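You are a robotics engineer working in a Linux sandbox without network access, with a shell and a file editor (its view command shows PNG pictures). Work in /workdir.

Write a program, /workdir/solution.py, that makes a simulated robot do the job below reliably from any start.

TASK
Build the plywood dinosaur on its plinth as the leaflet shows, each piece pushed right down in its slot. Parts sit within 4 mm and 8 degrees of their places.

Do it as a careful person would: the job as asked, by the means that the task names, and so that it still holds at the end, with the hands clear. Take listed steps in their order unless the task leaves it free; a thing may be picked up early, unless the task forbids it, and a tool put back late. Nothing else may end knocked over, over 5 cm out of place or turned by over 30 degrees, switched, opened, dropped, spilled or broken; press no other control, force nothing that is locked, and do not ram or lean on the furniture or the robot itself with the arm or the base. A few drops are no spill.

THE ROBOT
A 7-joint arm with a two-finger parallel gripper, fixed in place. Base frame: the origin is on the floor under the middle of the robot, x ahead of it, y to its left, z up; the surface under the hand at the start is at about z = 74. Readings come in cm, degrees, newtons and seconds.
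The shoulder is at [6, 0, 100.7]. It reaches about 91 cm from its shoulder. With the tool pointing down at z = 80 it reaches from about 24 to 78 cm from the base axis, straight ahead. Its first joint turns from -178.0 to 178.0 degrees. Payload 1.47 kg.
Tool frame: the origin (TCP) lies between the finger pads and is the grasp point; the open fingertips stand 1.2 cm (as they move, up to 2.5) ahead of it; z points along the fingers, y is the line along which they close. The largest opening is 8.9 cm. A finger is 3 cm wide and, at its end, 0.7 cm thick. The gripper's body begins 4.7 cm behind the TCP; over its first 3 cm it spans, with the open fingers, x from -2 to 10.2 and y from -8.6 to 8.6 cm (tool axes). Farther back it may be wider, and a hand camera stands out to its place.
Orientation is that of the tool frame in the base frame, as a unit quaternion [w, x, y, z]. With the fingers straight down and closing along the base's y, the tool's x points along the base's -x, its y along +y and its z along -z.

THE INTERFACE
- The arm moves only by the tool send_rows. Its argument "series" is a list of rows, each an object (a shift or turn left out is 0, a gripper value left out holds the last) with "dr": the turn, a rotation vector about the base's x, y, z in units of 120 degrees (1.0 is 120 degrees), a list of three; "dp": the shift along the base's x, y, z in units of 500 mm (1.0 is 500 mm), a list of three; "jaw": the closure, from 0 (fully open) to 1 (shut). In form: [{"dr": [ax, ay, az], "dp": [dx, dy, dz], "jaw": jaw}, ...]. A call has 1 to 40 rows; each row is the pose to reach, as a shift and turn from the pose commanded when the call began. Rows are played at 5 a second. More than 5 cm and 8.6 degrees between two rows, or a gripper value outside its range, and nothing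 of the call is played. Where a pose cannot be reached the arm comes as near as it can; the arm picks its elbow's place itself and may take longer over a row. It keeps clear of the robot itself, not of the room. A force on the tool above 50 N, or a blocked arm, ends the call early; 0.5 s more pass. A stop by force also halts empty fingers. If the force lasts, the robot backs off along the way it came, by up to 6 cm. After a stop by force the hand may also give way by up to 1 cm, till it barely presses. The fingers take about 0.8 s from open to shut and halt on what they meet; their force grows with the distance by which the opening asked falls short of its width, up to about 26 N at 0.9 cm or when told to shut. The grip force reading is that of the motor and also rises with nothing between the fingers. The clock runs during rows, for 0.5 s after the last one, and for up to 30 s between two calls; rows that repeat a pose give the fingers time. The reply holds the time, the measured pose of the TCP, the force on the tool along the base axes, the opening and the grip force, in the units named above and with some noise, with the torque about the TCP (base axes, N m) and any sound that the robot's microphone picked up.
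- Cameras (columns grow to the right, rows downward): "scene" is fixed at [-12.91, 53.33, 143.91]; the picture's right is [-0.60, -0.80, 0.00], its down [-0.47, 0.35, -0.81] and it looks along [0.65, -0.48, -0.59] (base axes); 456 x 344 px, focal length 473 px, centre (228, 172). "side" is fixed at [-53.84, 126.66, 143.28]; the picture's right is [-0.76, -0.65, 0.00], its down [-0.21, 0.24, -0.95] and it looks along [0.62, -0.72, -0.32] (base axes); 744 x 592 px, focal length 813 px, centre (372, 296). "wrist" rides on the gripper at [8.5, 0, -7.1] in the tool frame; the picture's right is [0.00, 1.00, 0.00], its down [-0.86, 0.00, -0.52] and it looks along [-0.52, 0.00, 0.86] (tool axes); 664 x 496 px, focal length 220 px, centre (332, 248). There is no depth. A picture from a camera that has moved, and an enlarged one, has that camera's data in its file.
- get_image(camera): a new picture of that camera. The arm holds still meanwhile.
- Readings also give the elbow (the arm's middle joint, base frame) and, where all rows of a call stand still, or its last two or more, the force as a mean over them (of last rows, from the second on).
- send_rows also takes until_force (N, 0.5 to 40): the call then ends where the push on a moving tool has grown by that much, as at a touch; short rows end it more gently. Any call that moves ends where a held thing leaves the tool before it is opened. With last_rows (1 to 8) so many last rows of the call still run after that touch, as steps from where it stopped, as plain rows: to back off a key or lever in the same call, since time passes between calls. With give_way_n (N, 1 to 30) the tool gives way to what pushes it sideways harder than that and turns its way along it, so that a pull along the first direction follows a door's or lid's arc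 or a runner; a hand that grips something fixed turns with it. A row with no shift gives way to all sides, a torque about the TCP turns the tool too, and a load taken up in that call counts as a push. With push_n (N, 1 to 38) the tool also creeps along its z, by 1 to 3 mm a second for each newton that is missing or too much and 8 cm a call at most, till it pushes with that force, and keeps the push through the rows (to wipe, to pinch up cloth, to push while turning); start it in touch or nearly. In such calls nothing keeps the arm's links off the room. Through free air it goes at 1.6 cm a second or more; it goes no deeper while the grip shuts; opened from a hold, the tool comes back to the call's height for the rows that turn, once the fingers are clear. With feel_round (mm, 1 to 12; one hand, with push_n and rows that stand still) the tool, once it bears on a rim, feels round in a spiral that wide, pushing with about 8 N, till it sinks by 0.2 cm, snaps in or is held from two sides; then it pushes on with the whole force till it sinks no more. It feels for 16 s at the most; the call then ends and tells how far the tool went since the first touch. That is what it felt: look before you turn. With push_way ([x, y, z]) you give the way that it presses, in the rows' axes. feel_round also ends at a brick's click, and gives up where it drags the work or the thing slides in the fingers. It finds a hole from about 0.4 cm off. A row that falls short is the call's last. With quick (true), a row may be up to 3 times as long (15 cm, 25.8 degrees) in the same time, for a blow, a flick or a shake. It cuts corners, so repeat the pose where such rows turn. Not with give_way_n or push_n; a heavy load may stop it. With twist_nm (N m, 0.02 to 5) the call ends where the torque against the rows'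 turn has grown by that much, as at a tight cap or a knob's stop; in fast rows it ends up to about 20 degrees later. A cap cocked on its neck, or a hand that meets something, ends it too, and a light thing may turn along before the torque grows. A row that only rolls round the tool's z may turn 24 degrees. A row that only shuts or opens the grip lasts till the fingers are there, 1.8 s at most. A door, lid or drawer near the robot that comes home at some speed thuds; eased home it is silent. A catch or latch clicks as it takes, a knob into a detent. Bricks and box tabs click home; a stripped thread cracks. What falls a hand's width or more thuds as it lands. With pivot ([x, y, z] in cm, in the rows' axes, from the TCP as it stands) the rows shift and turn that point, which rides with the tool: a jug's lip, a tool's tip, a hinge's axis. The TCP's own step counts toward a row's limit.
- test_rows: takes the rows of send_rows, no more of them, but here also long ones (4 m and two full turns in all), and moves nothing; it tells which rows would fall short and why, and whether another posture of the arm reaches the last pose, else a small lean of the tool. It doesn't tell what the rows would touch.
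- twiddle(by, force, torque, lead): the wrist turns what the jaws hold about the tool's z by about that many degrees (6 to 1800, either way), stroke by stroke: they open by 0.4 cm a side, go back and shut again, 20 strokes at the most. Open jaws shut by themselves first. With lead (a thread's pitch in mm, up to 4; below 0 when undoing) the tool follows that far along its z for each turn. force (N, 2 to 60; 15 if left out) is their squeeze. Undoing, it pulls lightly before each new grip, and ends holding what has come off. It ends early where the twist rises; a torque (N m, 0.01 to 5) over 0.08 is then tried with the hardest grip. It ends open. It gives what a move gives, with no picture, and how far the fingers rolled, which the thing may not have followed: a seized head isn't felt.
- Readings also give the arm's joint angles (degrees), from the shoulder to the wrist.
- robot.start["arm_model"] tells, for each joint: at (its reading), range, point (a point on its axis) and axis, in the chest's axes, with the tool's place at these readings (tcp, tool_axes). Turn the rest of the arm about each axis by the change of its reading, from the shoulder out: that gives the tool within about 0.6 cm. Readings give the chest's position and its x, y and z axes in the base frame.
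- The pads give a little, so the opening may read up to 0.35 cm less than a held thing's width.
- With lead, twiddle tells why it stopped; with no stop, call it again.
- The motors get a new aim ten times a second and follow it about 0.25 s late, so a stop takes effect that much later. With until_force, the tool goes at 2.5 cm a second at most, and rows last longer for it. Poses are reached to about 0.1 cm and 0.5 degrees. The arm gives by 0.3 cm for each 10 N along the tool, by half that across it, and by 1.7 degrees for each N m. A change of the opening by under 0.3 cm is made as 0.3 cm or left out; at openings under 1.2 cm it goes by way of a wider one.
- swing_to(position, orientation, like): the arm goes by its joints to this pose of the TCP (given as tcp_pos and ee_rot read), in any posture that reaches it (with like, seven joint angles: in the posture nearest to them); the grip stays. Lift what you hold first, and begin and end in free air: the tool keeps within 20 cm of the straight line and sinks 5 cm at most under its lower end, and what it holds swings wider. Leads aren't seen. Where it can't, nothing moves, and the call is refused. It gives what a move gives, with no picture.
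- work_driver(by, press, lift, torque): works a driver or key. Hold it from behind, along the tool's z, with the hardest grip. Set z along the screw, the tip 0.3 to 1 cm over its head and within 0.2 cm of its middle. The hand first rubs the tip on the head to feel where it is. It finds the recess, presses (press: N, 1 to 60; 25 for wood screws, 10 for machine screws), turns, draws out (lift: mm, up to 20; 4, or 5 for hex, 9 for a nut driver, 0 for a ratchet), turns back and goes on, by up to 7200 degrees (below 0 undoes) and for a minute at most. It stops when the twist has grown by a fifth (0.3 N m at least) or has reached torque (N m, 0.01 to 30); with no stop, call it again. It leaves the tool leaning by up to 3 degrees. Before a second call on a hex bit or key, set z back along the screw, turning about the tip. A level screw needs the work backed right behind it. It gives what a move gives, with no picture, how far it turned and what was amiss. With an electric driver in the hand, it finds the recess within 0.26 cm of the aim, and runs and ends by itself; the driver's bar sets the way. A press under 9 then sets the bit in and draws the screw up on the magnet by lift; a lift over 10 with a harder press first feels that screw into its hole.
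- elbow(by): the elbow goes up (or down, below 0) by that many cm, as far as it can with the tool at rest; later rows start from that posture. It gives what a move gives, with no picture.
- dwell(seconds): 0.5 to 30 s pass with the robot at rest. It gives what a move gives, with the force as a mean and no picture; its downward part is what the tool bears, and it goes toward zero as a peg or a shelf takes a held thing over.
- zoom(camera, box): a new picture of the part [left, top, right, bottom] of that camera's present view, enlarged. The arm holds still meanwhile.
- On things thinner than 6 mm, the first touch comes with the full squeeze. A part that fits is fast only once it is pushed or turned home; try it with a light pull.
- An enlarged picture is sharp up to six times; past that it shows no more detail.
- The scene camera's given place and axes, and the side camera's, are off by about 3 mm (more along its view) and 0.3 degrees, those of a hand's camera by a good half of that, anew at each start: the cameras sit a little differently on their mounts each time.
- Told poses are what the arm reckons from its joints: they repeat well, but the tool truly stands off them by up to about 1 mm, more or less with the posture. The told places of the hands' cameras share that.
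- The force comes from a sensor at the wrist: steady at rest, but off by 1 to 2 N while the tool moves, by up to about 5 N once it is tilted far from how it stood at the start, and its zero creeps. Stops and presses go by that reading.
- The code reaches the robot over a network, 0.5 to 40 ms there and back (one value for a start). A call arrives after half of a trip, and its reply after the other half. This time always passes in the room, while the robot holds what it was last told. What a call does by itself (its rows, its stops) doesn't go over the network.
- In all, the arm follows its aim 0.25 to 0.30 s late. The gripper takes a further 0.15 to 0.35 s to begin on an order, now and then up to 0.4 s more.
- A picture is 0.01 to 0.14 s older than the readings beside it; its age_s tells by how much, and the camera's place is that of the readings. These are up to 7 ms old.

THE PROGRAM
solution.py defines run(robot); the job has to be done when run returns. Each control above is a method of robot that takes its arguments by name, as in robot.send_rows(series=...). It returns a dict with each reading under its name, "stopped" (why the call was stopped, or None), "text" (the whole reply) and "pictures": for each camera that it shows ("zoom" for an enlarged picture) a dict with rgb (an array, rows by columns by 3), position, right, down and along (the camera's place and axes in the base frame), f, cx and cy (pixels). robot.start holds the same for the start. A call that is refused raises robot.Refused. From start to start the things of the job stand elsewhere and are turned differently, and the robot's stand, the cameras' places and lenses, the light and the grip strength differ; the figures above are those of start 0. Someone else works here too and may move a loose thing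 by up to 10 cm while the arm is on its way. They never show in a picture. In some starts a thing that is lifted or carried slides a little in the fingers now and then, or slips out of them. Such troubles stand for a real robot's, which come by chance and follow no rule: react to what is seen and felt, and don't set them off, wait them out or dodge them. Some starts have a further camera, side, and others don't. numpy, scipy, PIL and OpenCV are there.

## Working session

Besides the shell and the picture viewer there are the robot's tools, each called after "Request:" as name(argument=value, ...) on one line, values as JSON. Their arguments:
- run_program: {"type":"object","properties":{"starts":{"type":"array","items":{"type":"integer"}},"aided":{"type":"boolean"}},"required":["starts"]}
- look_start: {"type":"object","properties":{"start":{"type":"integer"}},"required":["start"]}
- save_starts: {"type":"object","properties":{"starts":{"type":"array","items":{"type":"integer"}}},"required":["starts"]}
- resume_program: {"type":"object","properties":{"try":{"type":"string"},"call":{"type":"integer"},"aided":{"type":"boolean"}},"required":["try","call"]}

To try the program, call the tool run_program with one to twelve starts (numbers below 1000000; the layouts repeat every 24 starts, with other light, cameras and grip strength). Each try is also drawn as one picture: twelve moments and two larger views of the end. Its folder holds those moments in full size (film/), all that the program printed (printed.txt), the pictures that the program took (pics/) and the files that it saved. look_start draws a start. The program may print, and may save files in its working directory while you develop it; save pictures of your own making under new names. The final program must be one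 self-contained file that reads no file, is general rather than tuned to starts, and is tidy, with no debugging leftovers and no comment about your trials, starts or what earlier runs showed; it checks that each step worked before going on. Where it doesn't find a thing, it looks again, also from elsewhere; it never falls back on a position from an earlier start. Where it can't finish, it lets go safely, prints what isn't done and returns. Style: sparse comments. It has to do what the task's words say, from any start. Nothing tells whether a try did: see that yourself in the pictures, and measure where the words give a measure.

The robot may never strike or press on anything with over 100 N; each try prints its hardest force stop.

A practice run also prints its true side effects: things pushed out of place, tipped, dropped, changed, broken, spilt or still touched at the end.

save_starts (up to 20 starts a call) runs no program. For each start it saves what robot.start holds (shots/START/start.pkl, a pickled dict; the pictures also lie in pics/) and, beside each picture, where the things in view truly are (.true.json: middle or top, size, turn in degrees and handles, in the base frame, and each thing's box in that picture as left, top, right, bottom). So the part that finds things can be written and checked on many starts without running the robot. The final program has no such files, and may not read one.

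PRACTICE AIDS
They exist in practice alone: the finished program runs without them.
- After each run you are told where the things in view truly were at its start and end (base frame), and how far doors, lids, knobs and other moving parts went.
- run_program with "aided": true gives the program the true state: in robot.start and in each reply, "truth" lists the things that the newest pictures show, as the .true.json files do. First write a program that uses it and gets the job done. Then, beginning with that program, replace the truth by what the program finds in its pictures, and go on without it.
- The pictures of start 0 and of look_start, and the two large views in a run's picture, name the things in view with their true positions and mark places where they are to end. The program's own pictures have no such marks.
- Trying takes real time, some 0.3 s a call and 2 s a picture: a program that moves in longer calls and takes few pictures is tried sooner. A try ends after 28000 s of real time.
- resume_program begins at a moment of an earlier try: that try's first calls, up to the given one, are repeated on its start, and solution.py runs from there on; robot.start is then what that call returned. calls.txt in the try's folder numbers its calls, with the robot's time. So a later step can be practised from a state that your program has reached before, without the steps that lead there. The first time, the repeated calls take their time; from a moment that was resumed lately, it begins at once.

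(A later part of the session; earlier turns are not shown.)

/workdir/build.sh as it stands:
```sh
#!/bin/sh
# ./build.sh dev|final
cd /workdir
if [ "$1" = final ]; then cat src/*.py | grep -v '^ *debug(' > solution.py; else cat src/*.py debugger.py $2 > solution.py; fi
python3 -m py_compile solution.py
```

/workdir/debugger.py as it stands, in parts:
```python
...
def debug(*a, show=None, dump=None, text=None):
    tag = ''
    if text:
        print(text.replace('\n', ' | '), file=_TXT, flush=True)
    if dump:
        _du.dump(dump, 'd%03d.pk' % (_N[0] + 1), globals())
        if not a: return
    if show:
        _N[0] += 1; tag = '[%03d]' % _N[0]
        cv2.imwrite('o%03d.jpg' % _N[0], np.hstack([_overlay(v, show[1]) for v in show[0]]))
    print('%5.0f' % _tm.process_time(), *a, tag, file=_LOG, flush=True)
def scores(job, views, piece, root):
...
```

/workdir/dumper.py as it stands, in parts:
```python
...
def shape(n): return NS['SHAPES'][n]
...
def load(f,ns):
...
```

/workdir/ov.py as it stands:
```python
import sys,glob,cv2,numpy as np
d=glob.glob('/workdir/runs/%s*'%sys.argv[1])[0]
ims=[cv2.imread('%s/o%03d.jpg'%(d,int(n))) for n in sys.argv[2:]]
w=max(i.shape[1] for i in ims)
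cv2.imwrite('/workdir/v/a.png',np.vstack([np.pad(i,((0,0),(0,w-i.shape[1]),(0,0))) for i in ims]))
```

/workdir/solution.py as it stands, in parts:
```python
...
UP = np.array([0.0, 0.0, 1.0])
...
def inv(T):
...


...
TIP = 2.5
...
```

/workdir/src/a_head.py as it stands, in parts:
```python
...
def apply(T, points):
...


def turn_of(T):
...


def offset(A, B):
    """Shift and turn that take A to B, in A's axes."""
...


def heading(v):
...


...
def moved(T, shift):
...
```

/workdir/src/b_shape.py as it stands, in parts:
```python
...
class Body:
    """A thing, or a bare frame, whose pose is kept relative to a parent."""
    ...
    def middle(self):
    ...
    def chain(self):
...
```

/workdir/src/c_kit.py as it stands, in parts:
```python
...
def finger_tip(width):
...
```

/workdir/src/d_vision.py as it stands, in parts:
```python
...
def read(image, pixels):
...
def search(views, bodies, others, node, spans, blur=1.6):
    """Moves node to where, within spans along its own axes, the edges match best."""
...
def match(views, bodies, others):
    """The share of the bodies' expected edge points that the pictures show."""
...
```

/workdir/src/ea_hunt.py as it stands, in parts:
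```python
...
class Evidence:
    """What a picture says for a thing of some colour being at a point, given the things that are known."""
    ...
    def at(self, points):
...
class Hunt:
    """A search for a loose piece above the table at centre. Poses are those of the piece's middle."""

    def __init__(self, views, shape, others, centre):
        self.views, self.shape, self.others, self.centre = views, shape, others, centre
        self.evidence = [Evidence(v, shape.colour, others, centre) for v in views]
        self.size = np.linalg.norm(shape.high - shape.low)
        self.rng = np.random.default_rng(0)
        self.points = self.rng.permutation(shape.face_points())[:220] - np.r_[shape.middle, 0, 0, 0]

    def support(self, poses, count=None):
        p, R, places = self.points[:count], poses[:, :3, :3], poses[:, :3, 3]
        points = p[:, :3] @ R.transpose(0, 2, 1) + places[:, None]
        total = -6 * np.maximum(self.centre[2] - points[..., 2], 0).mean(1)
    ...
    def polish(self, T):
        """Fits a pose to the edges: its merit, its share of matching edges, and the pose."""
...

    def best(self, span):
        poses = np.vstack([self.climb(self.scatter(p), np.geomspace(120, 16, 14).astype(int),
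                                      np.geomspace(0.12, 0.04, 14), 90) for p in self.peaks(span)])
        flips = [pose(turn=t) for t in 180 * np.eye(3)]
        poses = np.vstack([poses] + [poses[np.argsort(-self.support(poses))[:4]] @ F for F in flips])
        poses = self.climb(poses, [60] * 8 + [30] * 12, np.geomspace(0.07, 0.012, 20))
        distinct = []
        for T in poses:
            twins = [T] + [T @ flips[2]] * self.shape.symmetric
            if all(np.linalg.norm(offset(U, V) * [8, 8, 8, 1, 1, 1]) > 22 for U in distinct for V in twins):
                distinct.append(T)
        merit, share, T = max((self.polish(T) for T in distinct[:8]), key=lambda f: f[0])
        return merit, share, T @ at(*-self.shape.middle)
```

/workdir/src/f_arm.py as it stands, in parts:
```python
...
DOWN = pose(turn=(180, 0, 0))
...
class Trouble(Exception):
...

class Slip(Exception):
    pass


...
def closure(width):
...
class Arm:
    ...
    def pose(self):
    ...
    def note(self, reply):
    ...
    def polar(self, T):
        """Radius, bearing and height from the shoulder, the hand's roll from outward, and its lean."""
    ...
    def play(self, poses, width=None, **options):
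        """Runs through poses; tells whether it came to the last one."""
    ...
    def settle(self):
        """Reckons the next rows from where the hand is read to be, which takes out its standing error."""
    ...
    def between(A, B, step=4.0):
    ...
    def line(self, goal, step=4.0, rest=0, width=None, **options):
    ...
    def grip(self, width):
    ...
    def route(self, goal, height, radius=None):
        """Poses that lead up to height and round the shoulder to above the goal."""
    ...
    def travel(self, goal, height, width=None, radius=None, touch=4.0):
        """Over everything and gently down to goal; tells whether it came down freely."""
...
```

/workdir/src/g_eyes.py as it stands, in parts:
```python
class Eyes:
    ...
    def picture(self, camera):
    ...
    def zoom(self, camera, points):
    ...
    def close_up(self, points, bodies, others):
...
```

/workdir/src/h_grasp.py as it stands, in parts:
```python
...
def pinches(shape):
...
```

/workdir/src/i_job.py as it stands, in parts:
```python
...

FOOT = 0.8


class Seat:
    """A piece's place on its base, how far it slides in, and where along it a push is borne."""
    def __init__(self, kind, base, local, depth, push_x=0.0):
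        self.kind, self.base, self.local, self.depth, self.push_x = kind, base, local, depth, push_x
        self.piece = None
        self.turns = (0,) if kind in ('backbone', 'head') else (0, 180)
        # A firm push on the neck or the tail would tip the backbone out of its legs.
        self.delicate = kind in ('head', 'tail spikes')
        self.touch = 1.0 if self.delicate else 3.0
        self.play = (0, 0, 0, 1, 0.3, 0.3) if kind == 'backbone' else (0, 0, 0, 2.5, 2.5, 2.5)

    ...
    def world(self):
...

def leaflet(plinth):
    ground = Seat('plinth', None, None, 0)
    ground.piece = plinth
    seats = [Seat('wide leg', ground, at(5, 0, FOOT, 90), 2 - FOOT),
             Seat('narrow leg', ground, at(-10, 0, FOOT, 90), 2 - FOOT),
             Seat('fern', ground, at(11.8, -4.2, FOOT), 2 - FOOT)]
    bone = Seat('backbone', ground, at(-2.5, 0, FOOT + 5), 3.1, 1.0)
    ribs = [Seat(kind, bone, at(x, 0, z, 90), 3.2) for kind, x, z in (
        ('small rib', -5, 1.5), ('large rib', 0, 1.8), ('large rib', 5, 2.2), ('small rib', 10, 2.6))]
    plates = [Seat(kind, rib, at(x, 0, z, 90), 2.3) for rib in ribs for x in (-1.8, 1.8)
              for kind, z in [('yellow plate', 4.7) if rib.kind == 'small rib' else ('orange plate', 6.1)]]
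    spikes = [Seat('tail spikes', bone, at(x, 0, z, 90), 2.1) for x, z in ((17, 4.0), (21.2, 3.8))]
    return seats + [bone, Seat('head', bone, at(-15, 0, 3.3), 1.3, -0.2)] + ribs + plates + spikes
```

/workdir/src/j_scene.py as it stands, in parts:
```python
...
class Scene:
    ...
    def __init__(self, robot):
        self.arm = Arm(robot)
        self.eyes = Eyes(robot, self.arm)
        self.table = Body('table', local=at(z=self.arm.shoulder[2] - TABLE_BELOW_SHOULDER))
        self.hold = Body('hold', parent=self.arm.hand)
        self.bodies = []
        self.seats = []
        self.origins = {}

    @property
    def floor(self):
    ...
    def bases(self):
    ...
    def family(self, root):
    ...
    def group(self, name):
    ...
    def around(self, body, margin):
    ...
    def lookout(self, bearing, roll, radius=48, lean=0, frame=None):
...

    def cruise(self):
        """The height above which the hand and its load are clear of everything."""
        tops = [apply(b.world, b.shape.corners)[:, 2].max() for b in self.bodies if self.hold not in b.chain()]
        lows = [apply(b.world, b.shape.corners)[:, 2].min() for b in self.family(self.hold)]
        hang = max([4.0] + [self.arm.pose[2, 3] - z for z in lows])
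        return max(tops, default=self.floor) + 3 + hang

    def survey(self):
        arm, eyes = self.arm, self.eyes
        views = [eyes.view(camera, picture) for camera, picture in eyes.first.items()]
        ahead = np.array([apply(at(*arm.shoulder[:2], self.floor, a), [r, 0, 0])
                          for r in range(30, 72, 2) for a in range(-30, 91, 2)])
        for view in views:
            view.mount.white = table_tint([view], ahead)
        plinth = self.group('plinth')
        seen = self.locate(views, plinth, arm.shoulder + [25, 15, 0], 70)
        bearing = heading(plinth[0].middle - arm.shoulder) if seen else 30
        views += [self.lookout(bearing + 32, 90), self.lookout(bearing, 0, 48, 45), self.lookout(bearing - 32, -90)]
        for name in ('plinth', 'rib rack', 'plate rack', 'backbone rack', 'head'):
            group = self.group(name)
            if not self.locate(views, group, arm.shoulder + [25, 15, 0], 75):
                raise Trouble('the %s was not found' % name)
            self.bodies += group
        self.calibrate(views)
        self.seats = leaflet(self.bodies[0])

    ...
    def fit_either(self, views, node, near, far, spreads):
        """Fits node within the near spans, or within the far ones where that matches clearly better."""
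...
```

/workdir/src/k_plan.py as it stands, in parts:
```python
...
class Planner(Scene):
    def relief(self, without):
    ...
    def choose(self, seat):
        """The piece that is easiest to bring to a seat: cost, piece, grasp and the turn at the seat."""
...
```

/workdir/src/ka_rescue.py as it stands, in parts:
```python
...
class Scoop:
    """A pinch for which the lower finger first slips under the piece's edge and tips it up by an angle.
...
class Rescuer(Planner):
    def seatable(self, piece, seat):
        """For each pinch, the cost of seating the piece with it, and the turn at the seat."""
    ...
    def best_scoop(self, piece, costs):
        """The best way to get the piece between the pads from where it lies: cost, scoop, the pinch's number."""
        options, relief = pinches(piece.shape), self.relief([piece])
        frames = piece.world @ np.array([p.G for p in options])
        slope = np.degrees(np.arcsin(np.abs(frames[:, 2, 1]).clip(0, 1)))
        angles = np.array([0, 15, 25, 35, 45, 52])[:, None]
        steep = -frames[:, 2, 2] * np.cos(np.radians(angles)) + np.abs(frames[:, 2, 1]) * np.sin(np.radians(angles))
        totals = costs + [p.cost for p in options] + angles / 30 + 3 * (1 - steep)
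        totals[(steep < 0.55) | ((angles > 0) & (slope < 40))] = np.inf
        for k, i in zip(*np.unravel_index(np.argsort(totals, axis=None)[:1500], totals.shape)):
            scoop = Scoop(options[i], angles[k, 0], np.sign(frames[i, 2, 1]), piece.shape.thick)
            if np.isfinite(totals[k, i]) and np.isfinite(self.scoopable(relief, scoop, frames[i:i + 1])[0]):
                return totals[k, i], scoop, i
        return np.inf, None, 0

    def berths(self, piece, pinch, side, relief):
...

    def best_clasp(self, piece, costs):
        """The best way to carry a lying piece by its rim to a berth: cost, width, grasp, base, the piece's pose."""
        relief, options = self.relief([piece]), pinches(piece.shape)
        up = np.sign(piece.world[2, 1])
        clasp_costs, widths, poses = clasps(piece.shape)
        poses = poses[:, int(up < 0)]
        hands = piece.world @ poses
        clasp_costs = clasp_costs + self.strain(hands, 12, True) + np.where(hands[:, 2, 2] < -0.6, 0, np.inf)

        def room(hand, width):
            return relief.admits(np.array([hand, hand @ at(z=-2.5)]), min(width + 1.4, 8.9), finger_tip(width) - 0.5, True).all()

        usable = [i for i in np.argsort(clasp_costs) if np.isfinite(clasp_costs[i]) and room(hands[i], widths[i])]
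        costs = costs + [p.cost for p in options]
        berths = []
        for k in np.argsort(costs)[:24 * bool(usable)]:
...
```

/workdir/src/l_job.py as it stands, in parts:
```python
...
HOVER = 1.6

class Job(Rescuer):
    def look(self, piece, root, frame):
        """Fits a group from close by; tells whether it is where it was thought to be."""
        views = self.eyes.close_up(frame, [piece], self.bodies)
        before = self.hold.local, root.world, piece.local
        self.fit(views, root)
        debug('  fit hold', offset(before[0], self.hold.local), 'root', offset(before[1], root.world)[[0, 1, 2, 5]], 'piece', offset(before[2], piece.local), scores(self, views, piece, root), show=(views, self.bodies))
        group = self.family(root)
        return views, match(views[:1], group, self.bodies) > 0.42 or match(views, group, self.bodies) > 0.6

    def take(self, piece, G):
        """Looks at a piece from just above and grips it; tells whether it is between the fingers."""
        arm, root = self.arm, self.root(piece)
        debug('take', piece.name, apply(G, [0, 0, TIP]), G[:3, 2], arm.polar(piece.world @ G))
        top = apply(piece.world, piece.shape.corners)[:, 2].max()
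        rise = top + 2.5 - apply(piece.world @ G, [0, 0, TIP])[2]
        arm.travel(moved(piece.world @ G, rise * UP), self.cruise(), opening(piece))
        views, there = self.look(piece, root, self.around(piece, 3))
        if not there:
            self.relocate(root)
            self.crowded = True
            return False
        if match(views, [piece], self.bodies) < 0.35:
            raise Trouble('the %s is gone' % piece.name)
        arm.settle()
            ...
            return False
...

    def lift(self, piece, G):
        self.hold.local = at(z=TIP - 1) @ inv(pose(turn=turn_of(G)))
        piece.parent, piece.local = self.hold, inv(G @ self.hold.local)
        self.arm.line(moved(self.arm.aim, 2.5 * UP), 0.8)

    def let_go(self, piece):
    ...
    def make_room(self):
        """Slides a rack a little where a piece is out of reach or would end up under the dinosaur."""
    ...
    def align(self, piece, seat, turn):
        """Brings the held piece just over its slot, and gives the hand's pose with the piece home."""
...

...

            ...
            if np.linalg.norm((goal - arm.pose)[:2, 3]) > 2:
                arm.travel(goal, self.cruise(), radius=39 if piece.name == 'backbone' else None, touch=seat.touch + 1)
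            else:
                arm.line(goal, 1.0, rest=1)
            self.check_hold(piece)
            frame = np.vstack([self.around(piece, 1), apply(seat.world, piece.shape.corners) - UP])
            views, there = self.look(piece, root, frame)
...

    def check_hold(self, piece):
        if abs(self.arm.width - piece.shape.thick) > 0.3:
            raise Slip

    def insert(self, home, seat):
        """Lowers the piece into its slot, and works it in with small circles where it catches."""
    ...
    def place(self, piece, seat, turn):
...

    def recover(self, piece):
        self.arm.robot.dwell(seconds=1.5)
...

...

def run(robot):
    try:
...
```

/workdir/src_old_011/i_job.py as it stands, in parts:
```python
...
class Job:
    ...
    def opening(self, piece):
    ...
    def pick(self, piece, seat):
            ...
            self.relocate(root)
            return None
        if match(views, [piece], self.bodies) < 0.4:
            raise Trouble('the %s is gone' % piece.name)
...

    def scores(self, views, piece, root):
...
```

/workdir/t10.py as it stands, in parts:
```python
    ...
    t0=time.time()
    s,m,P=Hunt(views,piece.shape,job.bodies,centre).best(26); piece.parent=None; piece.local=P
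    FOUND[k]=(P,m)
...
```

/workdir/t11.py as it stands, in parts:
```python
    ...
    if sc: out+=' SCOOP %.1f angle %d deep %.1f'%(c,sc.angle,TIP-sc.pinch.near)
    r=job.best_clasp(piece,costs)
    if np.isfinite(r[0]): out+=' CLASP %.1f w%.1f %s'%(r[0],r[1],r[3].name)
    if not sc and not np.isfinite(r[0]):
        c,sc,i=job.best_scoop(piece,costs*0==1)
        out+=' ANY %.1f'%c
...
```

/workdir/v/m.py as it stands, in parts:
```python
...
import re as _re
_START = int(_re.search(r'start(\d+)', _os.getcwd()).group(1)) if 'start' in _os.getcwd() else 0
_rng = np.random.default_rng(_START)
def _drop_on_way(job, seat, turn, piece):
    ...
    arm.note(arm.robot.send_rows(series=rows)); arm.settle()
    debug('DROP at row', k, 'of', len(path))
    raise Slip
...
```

```bash
cd /workdir; python3 - <<'E'
def sub(f,a,b,c=1):
    s=open('src/'+f).read(); assert a in s,(f,a); open('src/'+f,'w').write(s.replace(a,b) if c==0 else s.replace(a,b,c))
# seats
sub('i_job.py','''        self.kind, self.base, self.local, self.depth, self.push_x = kind, base, local, depth, push_x
        self.piece = None
''','''        self.kind, self.base, self.local, self.depth, self.push_x = kind, base, local, depth, push_x
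        self.piece = None
        self.step = next((i for i, kinds in enumerate(STEPS) if kind in kinds), None)
''')
sub('i_job.py','''FOOT = 0.8
''','''FOOT = 0.8
STEPS = [('wide leg', 'narrow leg', 'fern'), ('backbone',), ('head',), ('small rib', 'large rib'),
         ('yellow plate', 'orange plate'), ('tail spikes',)]
''')
sub('i_job.py','''def leaflet(plinth):
    ground = Seat('plinth', None, None, 0)
    ground.piece = plinth
''','''def footing(base):
    seat = Seat(base.name, None, None, 0)
    seat.piece = base
    return seat


def leaflet(plinth):
    ground = footing(plinth)
''')
sub('j_scene.py','''    def cruise(self):
        """The height above which the hand and its load are clear of everything."""
        tops = [apply(b.world, b.shape.corners)[:, 2].max() for b in self.bodies if self.hold not in b.chain()]
        lows = [apply(b.world, b.shape.corners)[:, 2].min() for b in self.family(self.hold)]
        hang = max([4.0] + [self.arm.pose[2, 3] - z for z in lows])
        return max(tops, default=self.floor) + 3 + hang
''','''    def cruise(self, goal=None):
        """The height above which the hand and its load, turned as now or as at the goal, are clear of everything."""
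        tops = [apply(b.world, b.shape.corners)[:, 2].max() for b in self.bodies if self.hold not in b.chain()]
        hand = self.arm.pose
        points = [[[10, 0, -4], [0, 7, -4], [0, -7, -4], [0, 0, 4]]]
        points += [apply(inv(hand) @ b.world, b.shape.corners) for b in self.family(self.hold)]
        hang = max(-np.min(np.vstack(points) @ T[2, :3]) for T in (hand, hand if goal is None else goal))
        return max(tops, default=self.floor) + 3 + max(hang, 4)
''')
s=open('src/j_scene.py').read()
s=s.rstrip('\n')+'''

    def set_loose(self, piece, T):
        """Enters a piece that lies or stands anyhow; one that is nearly flat on a level is laid quite flat."""
        T = T @ at(*piece.shape.middle)
        flat = pose(turn=np.degrees(np.cross(T[:3, 1] * np.sign(T[2, 1]), UP)))[:3, :3] @ T[:3, :3]
        for level in (0, 1.8, 2.0):
            z = self.floor + level + piece.shape.thick / 2
            if abs(T[2, 1]) > 0.9975 and abs(T[2, 3] - z) < 0.1 + 0.15 * (level == 0):
                T[:3, :3], T[2, 3] = flat, z
        piece.parent = Body('loose', None, self.table, inv(self.table.world) @ T)
        piece.local = piece.rest = at(*-piece.shape.middle)

    def look_round(self, place, turn, frame=None):
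        """Pictures of a place from three sides and from the fixed cameras."""
        arm, eyes = self.arm, self.eyes
        radius, bearing = arm.polar(at(*place) @ DOWN)[:2]
        bearings = [heading(b.middle - arm.shoulder) for b in self.bases()]
        views = []
        for side in (1, 0, -1) if arm.polar(arm.pose)[3] > 0 else (-1, 0, 1):
            toward = np.clip(bearing + 8 * side, min(bearings) - 3, max(bearings) + 3)
            views.append(self.lookout(toward, 80 * side + turn, np.clip(radius - 6 * abs(side), 34, 58), frame=frame))
            if len(views) == 1:
                views += [eyes.picture(c) if frame is None else eyes.zoom(c, frame) for c in eyes.fixed]
        return views

    def find(self, piece, place):
        """Looks for a piece that has got away near a place: widely, then closely, and from other sides each time."""
        self.bodies.remove(piece)
        piece.parent = self.table
        size = np.linalg.norm(piece.shape.high - piece.shape.low)
        for span, turn in ((26, 0), (26, 35), (50, -35), (50, 0)):
            views = self.look_round(place, turn)
            debug(dump=(self, views, piece, place))
            share, T = Hunt(views, piece.shape, self.bodies, place, self.floor).best(span)
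            debug('  hunted %.2f' % share, apply(T, piece.shape.middle), T[:3, 1], show=(views, self.bodies + [Body('', piece.shape, None, T)]))
            near = apply(T, piece.shape.middle)
            views = self.look_round(near, turn, near + (size / 2 + 3) * np.vstack([np.eye(3), -np.eye(3)]))
            debug(dump=(self, views, piece, near))
            share, T = Hunt(views, piece.shape, self.bodies, near, self.floor).best(size / 4 + 3, [T])
            debug('  FOUND %.2f' % share, apply(T, piece.shape.middle), T[:3, 1], show=(views, self.bodies + [Body('', piece.shape, None, T)]))
            if share > 0.47:
                self.set_loose(piece, T)
                self.bodies.append(piece)
                return
        raise Trouble('the %s has fallen and was not found' % piece.name)

    def spot(self, piece):
        """Fits a loose piece from close by; tells whether it is still there."""
        views = self.eyes.close_up(self.around(piece, 2), [piece], self.bodies)
        flat = abs(piece.world[2, 1]) > 0.9999
        spreads = (0.3, 0.04, 0.3, 0.2, 3, 0.2) if flat else (0.2, 0.2, 0.2, 1.5, 1.5, 1.5)
        before = piece.parent.local
        self.fit_either(views, piece.parent, (0.3, 0.2 * (not flat), 0.3, 0, 4, 0), (1.2, 0, 1.2, 0, 15, 0), spreads)
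        debug('  spot', offset(before, piece.parent.local), scores(self, views, piece, piece), show=(views, self.bodies))
        return match(views, [piece], self.bodies) > 0.4


'''
open('src/j_scene.py','w').write(s)
sub('ea_hunt.py','''    """A search for a loose piece above the table at centre. Poses are those of the piece's middle."""

    def __init__(self, views, shape, others, centre):
        self.views, self.shape, self.others, self.centre = views, shape, others, centre
        self.evidence = [Evidence(v, shape.colour, others, centre) for v in views]''','''    """A search for a loose piece round a place. Poses are those of the piece's middle."""

    def __init__(self, views, shape, others, place, floor):
        self.views, self.shape, self.others, self.centre = views, shape, others, np.r_[place[:2], floor]
        self.evidence = [Evidence(v, shape.colour, others, self.centre) for v in views]''')
sub('ea_hunt.py','''    def best(self, span):
''','''    def best(self, span, guesses=()):
        """The best pose of the piece within span of the place, after its share of matching edges."""
''')
sub('ea_hunt.py','''        merit, share, T = max((self.polish(T) for T in distinct[:8]), key=lambda f: f[0])
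        return merit, share, T @ at(*-self.shape.middle)''','''        distinct = distinct[:8] + [T @ at(*self.shape.middle) for T in guesses]
        _, share, T = max((self.polish(T) for T in distinct), key=lambda f: f[0])
        return share, T @ at(*-self.shape.middle)''')

s=open('src/l_job.py').read()
s=s.replace("self.cruise(), opening(piece))","self.cruise(piece.world @ G), opening(piece))").replace("arm.travel(goal, self.cruise(), radius","arm.travel(goal, self.cruise(goal), radius")
s=s.replace('''        piece.parent, piece.local = self.hold, inv(G @ self.hold.local)
''','''        piece.parent, piece.local = self.hold, inv(G @ self.hold.local)
        self.gripped = self.arm.width
''')
s=s.replace('''            self.check_hold(piece)
''','''            if abs(arm.width - self.gripped) > 0.3 + 0.2 * (self.gripped - piece.shape.thick):
                raise Slip
''').replace('''    def check_hold(self, piece):
        if abs(self.arm.width - piece.shape.thick) > 0.3:
            raise Slip

''','')
a=s.index("    def recover"); b=s.index("def run(")
s=s[:a]+'''    def withdraw(self, width, back):
        self.arm.grip(width)
        self.arm.line(back, 0.5, until_force=4)
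        self.arm.line(moved(self.arm.aim, 4 * UP), 1.5)

    def scoop(self, piece, scoop):
        """Gets a loose piece between the pads and lifts it; tells whether that worked."""
        arm, G = self.arm, scoop.pinch.G
        debug('SCOOP', piece.name, scoop.angle, TIP - scoop.pinch.near, G[:3, 2], arm.polar(piece.world @ G @ scoop.ready))
        above = moved(piece.world @ G @ scoop.ready, 2.5 * UP)
        if not (arm.travel(above, self.cruise(above), scoop.width) and self.spot(piece)):
            return False
        arm.settle()
        F = piece.world @ G
        ready = F @ scoop.ready
        arm.line(moved(ready, 0.7 * UP), 0.6, rest=1, until_force=3)
        arm.settle()
        if not arm.line(ready, 0.1, rest=1, until_force=2):
            short = (arm.pose - ready)[2, 3] + 0.1
            debug('  short', short)
            if short > 0.6:
                return False
            F = moved(F, short * UP)
            arm.line(F @ scoop.ready)
        arm.line(F @ scoop.under, 0.2, rest=1, until_force=3)
        deeper = at(z=0.5 * (scoop.angle > 0))
        arm.line(F @ scoop.raised @ deeper, 0.2, rest=1, until_force=5)
        arm.grip(0)
        if abs(arm.width - piece.shape.thick) > 0.3:
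            self.withdraw(scoop.width, arm.aim @ at(z=-2.5))
            return False
        self.lift(piece, G @ deeper)
        return True

    def clasp(self, piece, width, G):
        """Grips a lying piece by its rim with the very fingertips and lifts it; tells whether that worked."""
        arm, wide = self.arm, min(width + 1.4, 8.9)
        debug('CLASP', piece.name, width, G[:3, 3], G[:3, 1], arm.polar(piece.world @ G))
        above = moved(piece.world @ G @ at(z=-2.5), UP)
        if not (arm.travel(above, self.cruise(above), wide) and self.spot(piece)):
            return False
        arm.settle()
        H = piece.world @ G
        arm.line(H @ at(z=-2.5), rest=1)
        arm.settle()
        # The fingertips come forward as they close.
        stroke = finger_tip(width) - finger_tip(wide)
        arm.line(H @ at(z=stroke - piece.shape.thick - 0.3), 0.5, until_force=3)
        arm.line(H @ at(z=stroke + 0.25), 0.1, rest=1, until_force=2)
        deep = offset(H, arm.pose)[2] - stroke
        debug('  deep', deep)
        if deep > -0.4:
            arm.line(H @ at(z=min(deep, 0.15) - 0.08), rest=1)
            arm.grip(0)
            if abs(arm.width - width) < 0.5 + 0.1 * width:
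                self.lift(piece, G)
                return True
        self.withdraw(wide, H @ at(z=-2.5))
        return False

    def set_down(self, piece, base, T):
        """Lowers the held piece onto a base till it touches, at about the pose T."""
        arm = self.arm
        home = self.align(piece, Seat(piece.name, footing(base), inv(base.world) @ T, 0.2), 0)
        arm.line(moved(home, 0.6 * UP), 0.4, until_force=3)
        arm.line(moved(home, -0.5 * UP), 0.1, until_force=2)
        debug('  set down', (arm.pose - home)[:3, 3])
        arm.line(moved(arm.aim, 0.04 * UP))

    def rescue(self, piece, seat, whim):
        """Takes one step toward holding a loose piece fit for its seat; gives the turn at the seat once it does.
        A piece that lies flat is first laid on a base with its edge sticking out, one that stands the wrong
        way up is first laid flat. whim varies the choice after a failure."""
        arm, options = self.arm, pinches(piece.shape)
        costs, turns = self.seatable(piece, seat)
        noise = whim * self.rng.random(len(costs))
        cost, scoop, i = self.best_scoop(piece, costs + noise)
        carry = self.best_clasp(piece, costs + noise, whim) if cost > 5 else None
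        debug('rescue', cost, carry and carry[0], dump=(self, piece, seat))
        if carry and carry[0] + 3 < cost:
            _, width, G, base, T = carry
            if self.clasp(piece, width, G):
                self.set_down(piece, base, T)
                self.set_loose(piece, moved(piece.world, (T - piece.world)[2, 3] * UP))
                self.withdraw(min(width + 1.4, 8.9), moved(arm.aim, UP))
                if self.spot(piece):
                    return
        elif scoop:
            if self.scoop(piece, scoop):
                return turns[i]
        else:
            scoop = self.best_scoop(piece, noise + [0 if p.centre - p.near > 1.8 else np.inf for p in options])[1]
            berths = [(*b, side) for side in (1, -1) if scoop
                      for b in self.berths(piece, scoop.pinch, side, self.relief([piece]))]
            if not berths:
                raise Blocked('the fallen %s cannot be gripped where it lies' % piece.name)
            _, base, T, side = min(berths, key=lambda b: b[0])
            if self.scoop(piece, scoop):
                back, G = Scoop(scoop.pinch, 45, side, piece.shape.thick), scoop.pinch.G
                self.set_down(piece, base, T @ G @ back.raised @ inv(G))
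                F = piece.world @ G @ inv(back.raised)
                self.set_loose(piece, F @ inv(G))
                arm.grip(back.width)
                arm.line(moved(F @ back.under, 0.2 * UP), 0.3, until_force=3)
                self.withdraw(back.width, moved(F @ back.ready, 0.2 * UP))
                if self.spot(piece):
                    return
        self.find(piece, piece.middle)
        self.failures += 1

    def fetch(self, seat):
        """One try at getting hold of a piece for a seat, fallen ones first: the piece and its turn at the seat."""
        spares = self.spares(seat)
        for piece in [b for b in spares if b.loose]:
            try:
                return piece, self.rescue(piece, seat, self.failures)
            except Blocked:
                if len(spares) == 1:
                    raise
        _, piece, G, turn = self.choose(seat)
        if G is None:
            raise Blocked('no grasp suits the %s' % piece.name)
        if not self.take(piece, G):
            return piece, None
        self.lift(piece, G)
        return piece, turn

    def fill(self, seat):
        self.failures = 0
        for _ in range(16):
            try:
                if self.crowded:
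                    self.make_room()
                piece, turn = self.fetch(seat)
                if turn is not None:
                    return self.place(piece, seat, turn)
            except Slip:
                debug('SLIPPED', self.arm.pose[:3, 3], self.arm.width)
                for piece in self.family(self.hold):
                    self.find(piece, self.arm.pose[:3, 3])
        raise Trouble('the %s could not be picked up' % seat.kind)

    def build(self):
        self.survey()
        self.crowded = True
        for seat in self.seats:
            debug('=====', seat.kind)
            self.fill(seat)
        self.arm.line(moved(self.arm.aim, 8 * UP))


'''+s[b:]
s=s.replace('''class Job(Rescuer):
''','''class Job(Rescuer):
    def __init__(self, robot):
        super().__init__(robot)
        self.crowded, self.failures, self.gripped = True, 0, 0.0

''')
open('src/l_job.py','w').write(s)
sub('f_arm.py','''class Slip(Exception):''','''class Blocked(Trouble):
    pass


class Slip(Exception):''')
sub('j_scene.py','''        self.origins = {}
''','''        self.origins = {}
        self.rng = np.random.default_rng(0)
''')
sub('ka_rescue.py',"def best_clasp(self, piece, costs):","def best_clasp(self, piece, costs, whim):")
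sub('ka_rescue.py',"clasp_costs = clasp_costs + self.strain","clasp_costs = clasp_costs + whim * self.rng.random(len(poses)) + self.strain")
sub('ka_rescue.py',"            return np.inf,\n","            return None\n")
sub('ka_rescue.py',"        return np.inf,\n","")
E
sed -i 's/s,m,P=Hunt(views,piece.shape,job.bodies,centre).best(26)/s=0; m,P=Hunt(views,piece.shape,job.bodies,centre,job.floor).best(26)/' t10.py
cat > dropper.py <<'E'


# ---- dev only: drop pieces on purpose
import re as _re
_START = int(_re.search(r'start(\d+)', _os.getcwd()).group(1)) if 'start' in _os.getcwd() else 0
_rng = np.random.default_rng(_START)
_place = Job.place
_todo = set()
def _drop_on_way(job, piece, seat, turn):
    n = job.seats.index(seat)
    if n not in _todo: return _place(job, piece, seat, turn)
    _todo.discard(n)
    arm = job.arm
    goal = moved(seat.world @ at(yaw=turn) @ inv(piece.world) @ arm.pose, (seat.depth + HOVER) * UP)
    path = arm.route(goal, job.cruise(), 39 if piece.name == 'backbone' else None)
    k = int(_rng.integers(2, len(path) + 1)); path = path[:k + 3]
    rows = [{'dp': ((T - arm.aim)[:3, 3] / 50).tolist(), 'dr': (turn_of(T @ inv(arm.aim)) / 120).tolist()} for T in path]
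    rows[max(k - 2, 0)]['jaw'] = closure(piece.shape.thick + .8)
    arm.note(arm.robot.send_rows(series=rows)); arm.settle()
    debug('DROP at row', k, 'of', len(path))
    raise Slip
Job.place = _drop_on_way
E
cat > main_drop.py <<'E'
# start // 24 % 4 picks which pieces are dropped and how far the build goes
_last, _drops = {0: (4, [0, 1, 2, 3, 4]), 1: (4, [0, 2, 3]), 2: (8, [4, 5, 6, 7, 8]), 3: (18, [9, 10, 12, 14, 17, 18])}[_START // 24 % 4]
_todo.update(_drops)
_survey = Job.survey
def _short(self):
    _survey(self); self.seats[:] = self.seats[:_last + 1]
Job.survey = _short
E
cat dropper.py main_drop.py > v/m.py; sh build.sh dev v/m.py; sed -i 's/r=job.best_clasp(piece,costs)/job.rng=np.random.default_rng(0); r=job.best_clasp(piece,costs,0)/; s/if np.isfinite(r\[0\]): out/if r: out/; s/if not sc and not np.isfinite(r\[0\])/if not sc and not r/; s/costs\*0==1/np.zeros(len(costs))/' t11.py; python3 t11.py 0 8 9
```

```text
0 wide leg slope 16 over 0 SCOOP 10.1 angle 52 deep 1.4 CLASP 3.9 w3.6 plinth t3.8
8 wide leg slope  0 over 0 CLASP 4.0 w3.6 plinth t3.5
9 fern slope  0 over 0 ANY inf t5.0
```

Request:
run_program(starts=[0], aided=true)

```text
start 0: the program ran to its end; ended at 758 s after 429 calls; force stops 0; side effects: none; picture: runs/023_start0/film.png
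truly, at the start (base frame, cm): dinosaur plinth middle [53.1, -3.6, 75.0], turned -111.0 degrees; narrow leg piece middle [59.4, 34.3, 78.8], turned -108.0 degrees; wide leg piece middle [55.9, 23.3, 78.8], turned -108.0 degrees; backbone piece middle [30.5, -7.4, 79.4], turned -99.0 degrees; head piece middle [34.3, 21.7, 75.7], turned -84.0 degrees; small rib piece middle [46.8, 37.7, 78.3], turned -108.0 degrees; yellow back plate middle [44.9, -28.6, 77.1], turned -86.0 degrees; yellow back plate middle [50.9, -35.7, 77.1], turned -86.0 degrees; large rib piece middle [53.1, 36.0, 79.0], turned -108.0 degrees; orange back plate middle [45.4, -36.1, 77.7], turned -86.0 degrees; orange back plate middle [50.4, -28.2, 77.7], turned -86.0 degrees; large rib piece middle [49.6, 25.0, 79.0], turned -108.0 degrees; orange back plate middle [51.4, -43.2, 77.7], turned -86.0 degrees; orange back plate middle [56.4, -35.3, 77.7], turned -86.0 degrees; small rib piece middle [43.5, 27.2, 78.3], turned -108.0 degrees; yellow back plate middle [46.0, -43.6, 77.1], turned -86.0 degrees
truly, at the end (base frame, cm): dinosaur plinth middle [53.1, -3.6, 75.0], turned -111.0 degrees; narrow leg piece middle [59.4, 34.3, 78.8], turned -108.0 degrees; wide leg piece middle [54.6, 7.5, 76.3], turned 75.0 degrees; backbone piece middle [30.5, -7.4, 79.4], turned -99.0 degrees; head piece middle [34.3, 21.7, 75.7], turned -84.0 degrees; small rib piece middle [46.9, 37.7, 78.3], turned -108.0 degrees; yellow back plate middle [44.9, -28.6, 77.1], turned -86.0 degrees; yellow back plate middle [50.9, -35.7, 77.1], turned -86.0 degrees; large rib piece middle [53.1, 36.0, 79.0], turned -108.0 degrees; orange back plate middle [45.4, -36.1, 77.7], turned -86.0 degrees; orange back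 plate middle [50.4, -28.2, 77.7], turned -86.0 degrees; large rib piece middle [49.7, 25.0, 79.0], turned -108.0 degrees; orange back plate middle [51.4, -43.2, 77.7], turned -86.0 degrees; orange back plate middle [56.4, -35.3, 77.7], turned -86.0 degrees; small rib piece middle [43.5, 27.2, 78.3], turned -107.0 degrees; yellow back plate middle [46.0, -43.6, 77.1], turned -86.0 degrees
Not finished: the wide leg could not be picked up.
```

```bash
cd /workdir; grep -n "" runs/023_start0/log.txt | sed -n '38,110p' | grep -v "play [0-9]* {} " | cut -c1-210 | sed 's/  */ /g'
```

```text
38: 10 rehearsed plate rack 1.8 
39: 10 take wide leg [0. 0. 4.7] [ 0. 0. -1.] [55.19 24.94 82.03 47.52 0. -0. 0. ] 
41: 10 UNWIND [-130.9, -8.5, 90.2, 106.0, 8.8, 74.4, 82.9] 
42: 10 UNWOUND [-59.0, 0.4, 22.8, 106.1, -0.1, 73.8, 89.9] 
44: 10 play 4 {'until_force': 4.0} None off [-0.04 -0.05 0. ] F [ 0.3 0.1 -0.1] w 2.55 None 
45: 10 fit hold [0. 0. 0. 0. 0. 0.] root [-0.02 -0. 0.04 -0. ] piece [ 0.01 0.02 0. 0.11 0. -0.03] [0.8 0.72 0.77 0.86 0.8 0.83 0.61 0.91] [002]
47: 10 play 9 {'until_force': 4} None off [0.02 0. 0.02] F [ 0.4 -0.1 -0.1] w 2.55 None 
50: 10 DROP at row 15 of 17 
51: 10 SLIPPED [51.33 -8.29 94.18] 1.41 
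55: 13 hunted 0.49 [ 51.45 -10.78 76.37] [ 0. -0. 1.] [003]
59: 16 FOUND 0.77 [ 51.44 -10.8 76.38] [-0. 0. 1.] [004]
60: 19 rescue inf 3.980312103737344 
61: 19 CLASP wide leg 3.5817105263157893 [0. 2.13 6.31] [ 0. -0. 1.] [ 46.76 -16.13 78.46 2.6 -0. -0. 0. ] 
63: 19 play 10 {'until_force': 4.0} None off [-0.02 -0.01 -0.02] F [ 0.1 0.1 -0.2] w 4.99 None 
64: 19 either [0.8] 
65: 19 spot [-0.01 0.06 -0. -0.01 0.04 -0.04] [0.73 0.9 0.88 0.78 0.73 0.9 0.88 0.78] [005]
67: 19 play 4 {'until_force': 3} None off [ 0.03 -0.05 -0.02] F [0.2 0.1 0. ] w 4.99 None 
68: 19 play 13 {'until_force': 2} None off [ 0.06 -0.13 0.15] F [ 0.3 -0.4 1.2] w 4.99 stopped in row 12: the force on the tool changed by as much as was asked; the commanded pose now lies on the row's line
69: 19 deep 0.10302305403188239 
74: 19 play 12 {'until_force': 4.0} None off [ 0.01 -0.01 -0.03] F [ 0.2 -0.1 -0.2] w 3.56 None 
75: 19 either [0.88] 
76: 20 fit hold [-0.09 0.05 -0.08 0.13 -0.26 -0.03] root [-0.01 -0.07 0.08 -0.18] piece [0. 0. 0. 0. 0. 0.] [0.87 0.89 0.63 0.87 0.85 0.83 0.67 0.65] [006]
77: 20 play 3 {'until_force': 3} None off [-0.06 0.01 0.04] F [ 0.3 0.2 -0.3] w 3.56 None 
78: 20 play 11 {'until_force': 2} None off [0.01 0.01 0.56] F [ 0.2 -0.1 -0.1] w 3.56 stopped in row 8: the force on the tool changed by as much as was asked; the commanded pose now lies on the row's line, as
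79: 20 set down [0.01 0.01 0.06] 
82: 20 play 2 {'until_force': 4} None off [-0.04 -0.02 0. ] F [0.4 0.2 0.2] w 4.99 None 
84: 20 either [0.86] 
85: 20 spot [-0. 0.05 -0. 0.03 0.04 -0.05] [0.87 0.85 0.77 0.75 0.87 0.85 0.77 0.75] [007]
86: 20 rescue 3.817650489518421 None 
87: 20 SCOOP wide leg 52 1.35 [ 0. -0. -1.] [ 41.31 10.61 78. 57.96 -38.03 -0.06 0. ] 
89: 20 play 12 {'until_force': 4.0} None off [0.05 0.01 0.05] F [ 0.2 -0.2 0.1] w 3.61 None 
90: 20 either [0.85] 
91: 20 spot [-0.03 0.02 0.05 -0.04 -0.04 0. ] [0.82 0.89 0.63 0.53 0.82 0.89 0.63 0.53] [008]
92: 20 play 5 {'until_force': 3} None off [-0.02 -0.01 -0.02] F [ 0.1 -0.3 0.2] w 3.61 None 
93: 20 play 8 {'until_force': 2} None off [0.04 0.01 0.01] F [ 0.1 -0.1 0.1] w 3.61 None 
94: 20 play 9 {'until_force': 3} None off [0. 0.03 0.02] F [ 0. -0.3 0.1] w 3.61 None 
95: 20 play 29 {'until_force': 5} None off [0.05 0.04 0.03] F [ 0. -0.2 -0.1] w 3.61 None 
98: 20 play 5 {'until_force': 4} None off [ 0.02 -0.02 0.03] F [ 0. -0.4 0. ] w 3.61 None 
103: 23 hunted 0.42 [52.39 5.31 76.36] [-0. 0. 1.] [009]
107: 26 FOUND 0.82 [52.4 5.31 76.36] [-0. 0. 1.] [010]
108: 26 rescue 4.469496221232408 None 
109: 26 SCOOP wide leg 52 1.35 [ 0. -0. -1.] [ 42.46 9.65 77.95 58.69 -38. -0. 0. ] 
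```

```bash
cd /workdir; sed -n '96,97p' runs/023_start0/log.txt; python3 ov.py 023_start0 7 8; sed -n 28,52p runs/023_start0/calls.txt | cut -c1-150; ls runs/023_start0/pics | head -50 | tr '\n' ' '
```

```text
   20 play 1 {} 0 off [0.05 0.04 0.03] F [ 0.  -0.3 -0.1] w 0.0 None 
   20 play 1 {} 3.6024827507503026 off [0.05 0.04 0.03] F [ 0.2 -0.2  0. ] w 3.61 None 
28 61.8 s zoom
29 61.8 s zoom
30 65.0 s send_rows
31 65.0 s zoom
32 68.3 s send_rows
33 68.4 s zoom
34 77.2 s send_rows
35 81.5 s send_rows
36 81.6 s zoom
37 81.6 s zoom
38 82.8 s send_rows
39 84.2 s send_rows
40 87.1 s send_rows
41 88.1 s send_rows
42 90.0 s send_rows
43 91.3 s send_rows
44 95.3 s send_rows
45 100.3 s send_rows
46 100.3 s zoom
47 100.4 s zoom
48 102.0 s send_rows
49 104.1 s send_rows
50 104.8 s send_rows
51 106.0 s send_rows
52 106.9 s send_rows
000_scene.json 000_scene.png 000_side.json 000_side.png 000_wrist.json 000_wrist.png 003_wrist.json 003_wrist.png 005_wrist.json 005_wrist.png 008_wrist.json 008_wrist.png 015_zoom.json 015_zoom.png 016_zoom.json 016_zoom.png 025_wrist.json 025_wrist.png 026_scene.json 026_scene.png 027_side.json 027_side.png 029_wrist.json 029_wrist.png 032_wrist.json 032_wrist.png 034_zoom.json 034_zoom.png 035_zoom.json 035_zoom.png 036_zoom.json 036_zoom.png 039_zoom.json 039_zoom.png 041_zoom.json 041_zoom.png 045_zoom.json 045_zoom.png 046_zoom.json 046_zoom.png 059_zoom.json 059_zoom.png 060_zoom.json 060_zoom.png 068_zoom.json 068_zoom.png 069_zoom.json 069_zoom.png 073_zoom.json 073_zoom.png 
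```

View /workdir/v/a.png

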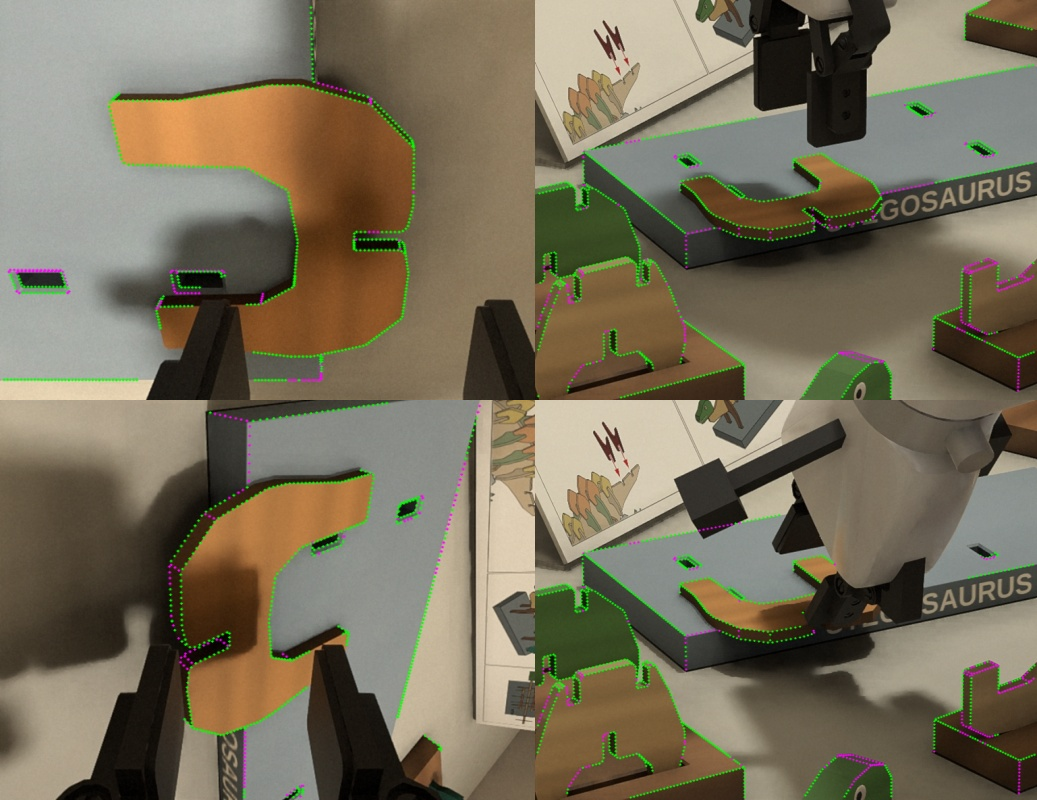

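```bash
cd /workdir; sed -n 53,58p runs/023_start0/calls.txt; cat >> debugger.py <<'E'
_CALLS = [0]
class _Counted:
    def __init__(self, robot): self._r = robot
    def __getattr__(self, k):
        v = getattr(self._r, k)
        if k in ('start', 'Refused') or not callable(v): return v
        def f(*a, **kw):
            _CALLS[0] += 1
            return v(*a, **kw)
        return f
_run = run
def run(robot): _run(_Counted(robot))
def _resume(robot, path):
    things = _du.load(path, globals()); job = things[0]
    job.arm.robot = job.eyes.robot = _Counted(robot)
    job.arm.note(job.arm.robot.dwell(seconds=0.5)); job.arm.settle()
    return things
def _snap(job, point, r=7, cams=('scene', 'side')):
    pts = point + r * np.vstack([np.eye(3), -np.eye(3)])
    debug('snap', show=([job.eyes.zoom(c, pts) for c in cams], job.bodies))
E
sed -i "s/    print('%5.0f' % _tm.process_time(), \*a, tag, file=_LOG, flush=True)/    print('%5d' % _CALLS[0], *a, tag, file=_LOG, flush=True)/" debugger.py
cat > v/m.py <<'E'
def run(robot):
    job, piece, seat = _resume(robot, '/workdir/runs/023_start0/d008.pk')
    arm = job.arm
    costs, turns = job.seatable(piece, seat)
    _, scoop, i = job.best_scoop(piece, costs)
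    scoop = Scoop(scoop.pinch, 45, np.sign((piece.world @ scoop.pinch.G)[2, 1]), 0.6)
    F = piece.world @ scoop.pinch.G; c = piece.middle
    above = moved(F @ scoop.ready, 2.5 * UP)
    arm.travel(above, job.cruise(above), scoop.width)
    arm.line(F @ scoop.ready, 0.3, rest=1)
    arm.line(F @ scoop.under, 0.2, rest=1); _snap(job, c, 6, ('scene', 'wrist'))
    path = arm.between(arm.aim, F @ scoop.raised @ at(z=.5), 0.2)
    for k in range(4):
        arm.play(path[k * len(path) // 4:(k + 1) * len(path) // 4]); _snap(job, c, 6, ('scene', 'wrist'))
E
sh build.sh dev v/m.py; cat ov.py
```

```text
53 108.1 s send_rows
54 108.1 s zoom
55 108.2 s zoom
56 114.4 s send_rows
57 119.4 s send_rows
58 119.4 s zoom
import sys,glob,cv2,numpy as np
d=glob.glob('/workdir/runs/%s*'%sys.argv[1])[0]
ims=[cv2.imread('%s/o%03d.jpg'%(d,int(n))) for n in sys.argv[2:]]
w=max(i.shape[1] for i in ims)
cv2.imwrite('/workdir/v/a.png',np.vstack([np.pad(i,((0,0),(0,w-i.shape[1]),(0,0))) for i in ims]))
```

Request:
resume_program(try="023_start0", call=55, aided=true)

```text
start 0: the program ran to its end; ended at 134 s after 19 calls; force stops 0; side effects: none; picture: runs/024_start0/film.png
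truly, at the start (base frame, cm): dinosaur plinth middle [53.1, -3.6, 75.0], turned -111.0 degrees; narrow leg piece middle [59.4, 34.3, 78.8], turned -108.0 degrees; wide leg piece middle [55.9, 23.3, 78.8], turned -108.0 degrees; backbone piece middle [30.5, -7.4, 79.4], turned -99.0 degrees; head piece middle [34.3, 21.7, 75.7], turned -84.0 degrees; small rib piece middle [46.8, 37.7, 78.3], turned -108.0 degrees; yellow back plate middle [44.9, -28.6, 77.1], turned -86.0 degrees; yellow back plate middle [50.9, -35.7, 77.1], turned -86.0 degrees; large rib piece middle [53.1, 36.0, 79.0], turned -108.0 degrees; orange back plate middle [45.4, -36.1, 77.7], turned -86.0 degrees; orange back plate middle [50.4, -28.2, 77.7], turned -86.0 degrees; large rib piece middle [49.6, 25.0, 79.0], turned -108.0 degrees; orange back plate middle [51.4, -43.2, 77.7], turned -86.0 degrees; orange back plate middle [56.4, -35.3, 77.7], turned -86.0 degrees; small rib piece middle [43.5, 27.2, 78.3], turned -108.0 degrees; yellow back plate middle [46.0, -43.6, 77.1], turned -86.0 degrees
truly, at the end (base frame, cm): dinosaur plinth middle [53.1, -3.6, 75.0], turned -111.0 degrees; narrow leg piece middle [59.4, 34.3, 78.8], turned -108.0 degrees; wide leg piece middle [52.5, 5.3, 76.3], turned 69.0 degrees; backbone piece middle [30.5, -7.4, 79.4], turned -99.0 degrees; head piece middle [34.3, 21.7, 75.7], turned -84.0 degrees; small rib piece middle [46.9, 37.7, 78.3], turned -108.0 degrees; yellow back plate middle [44.9, -28.6, 77.1], turned -86.0 degrees; yellow back plate middle [50.9, -35.7, 77.1], turned -86.0 degrees; large rib piece middle [53.1, 36.0, 79.0], turned -108.0 degrees; orange back plate middle [45.4, -36.1, 77.7], turned -86.0 degrees; orange back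 plate middle [50.4, -28.2, 77.7], turned -86.0 degrees; large rib piece middle [49.7, 25.0, 79.0], turned -108.0 degrees; orange back plate middle [51.4, -43.2, 77.7], turned -86.0 degrees; orange back plate middle [56.4, -35.3, 77.7], turned -86.0 degrees; small rib piece middle [43.5, 27.2, 78.3], turned -107.0 degrees; yellow back plate middle [46.0, -43.6, 77.1], turned -86.0 degrees
```

```bash
cd /workdir; cat > ovs.py <<'E'
import sys,glob,cv2,numpy as np
"""ovs.py RUN cols scale n.."""
d=glob.glob('/workdir/runs/%s*'%sys.argv[1])[0]; c=int(sys.argv[2]); k=float(sys.argv[3])
ims=[cv2.imread('%s/o%03d.jpg'%(d,int(n))) for n in sys.argv[4:]]
w=max(i.shape[1] for i in ims); ims=[np.pad(i,((0,0),(0,w-i.shape[1]),(0,0))) for i in ims]; ims+=[ims[0]*0]*(-len(ims)%c)
cv2.imwrite('/workdir/v/a.png',cv2.resize(np.vstack([np.hstack(ims[i:i+c]) for i in range(0,len(ims),c)]),None,fx=k,fy=k,interpolation=cv2.INTER_AREA))
E
python3 ovs.py 024 2 0.7 1 2 3 4 5
```

```text
(no output)
```

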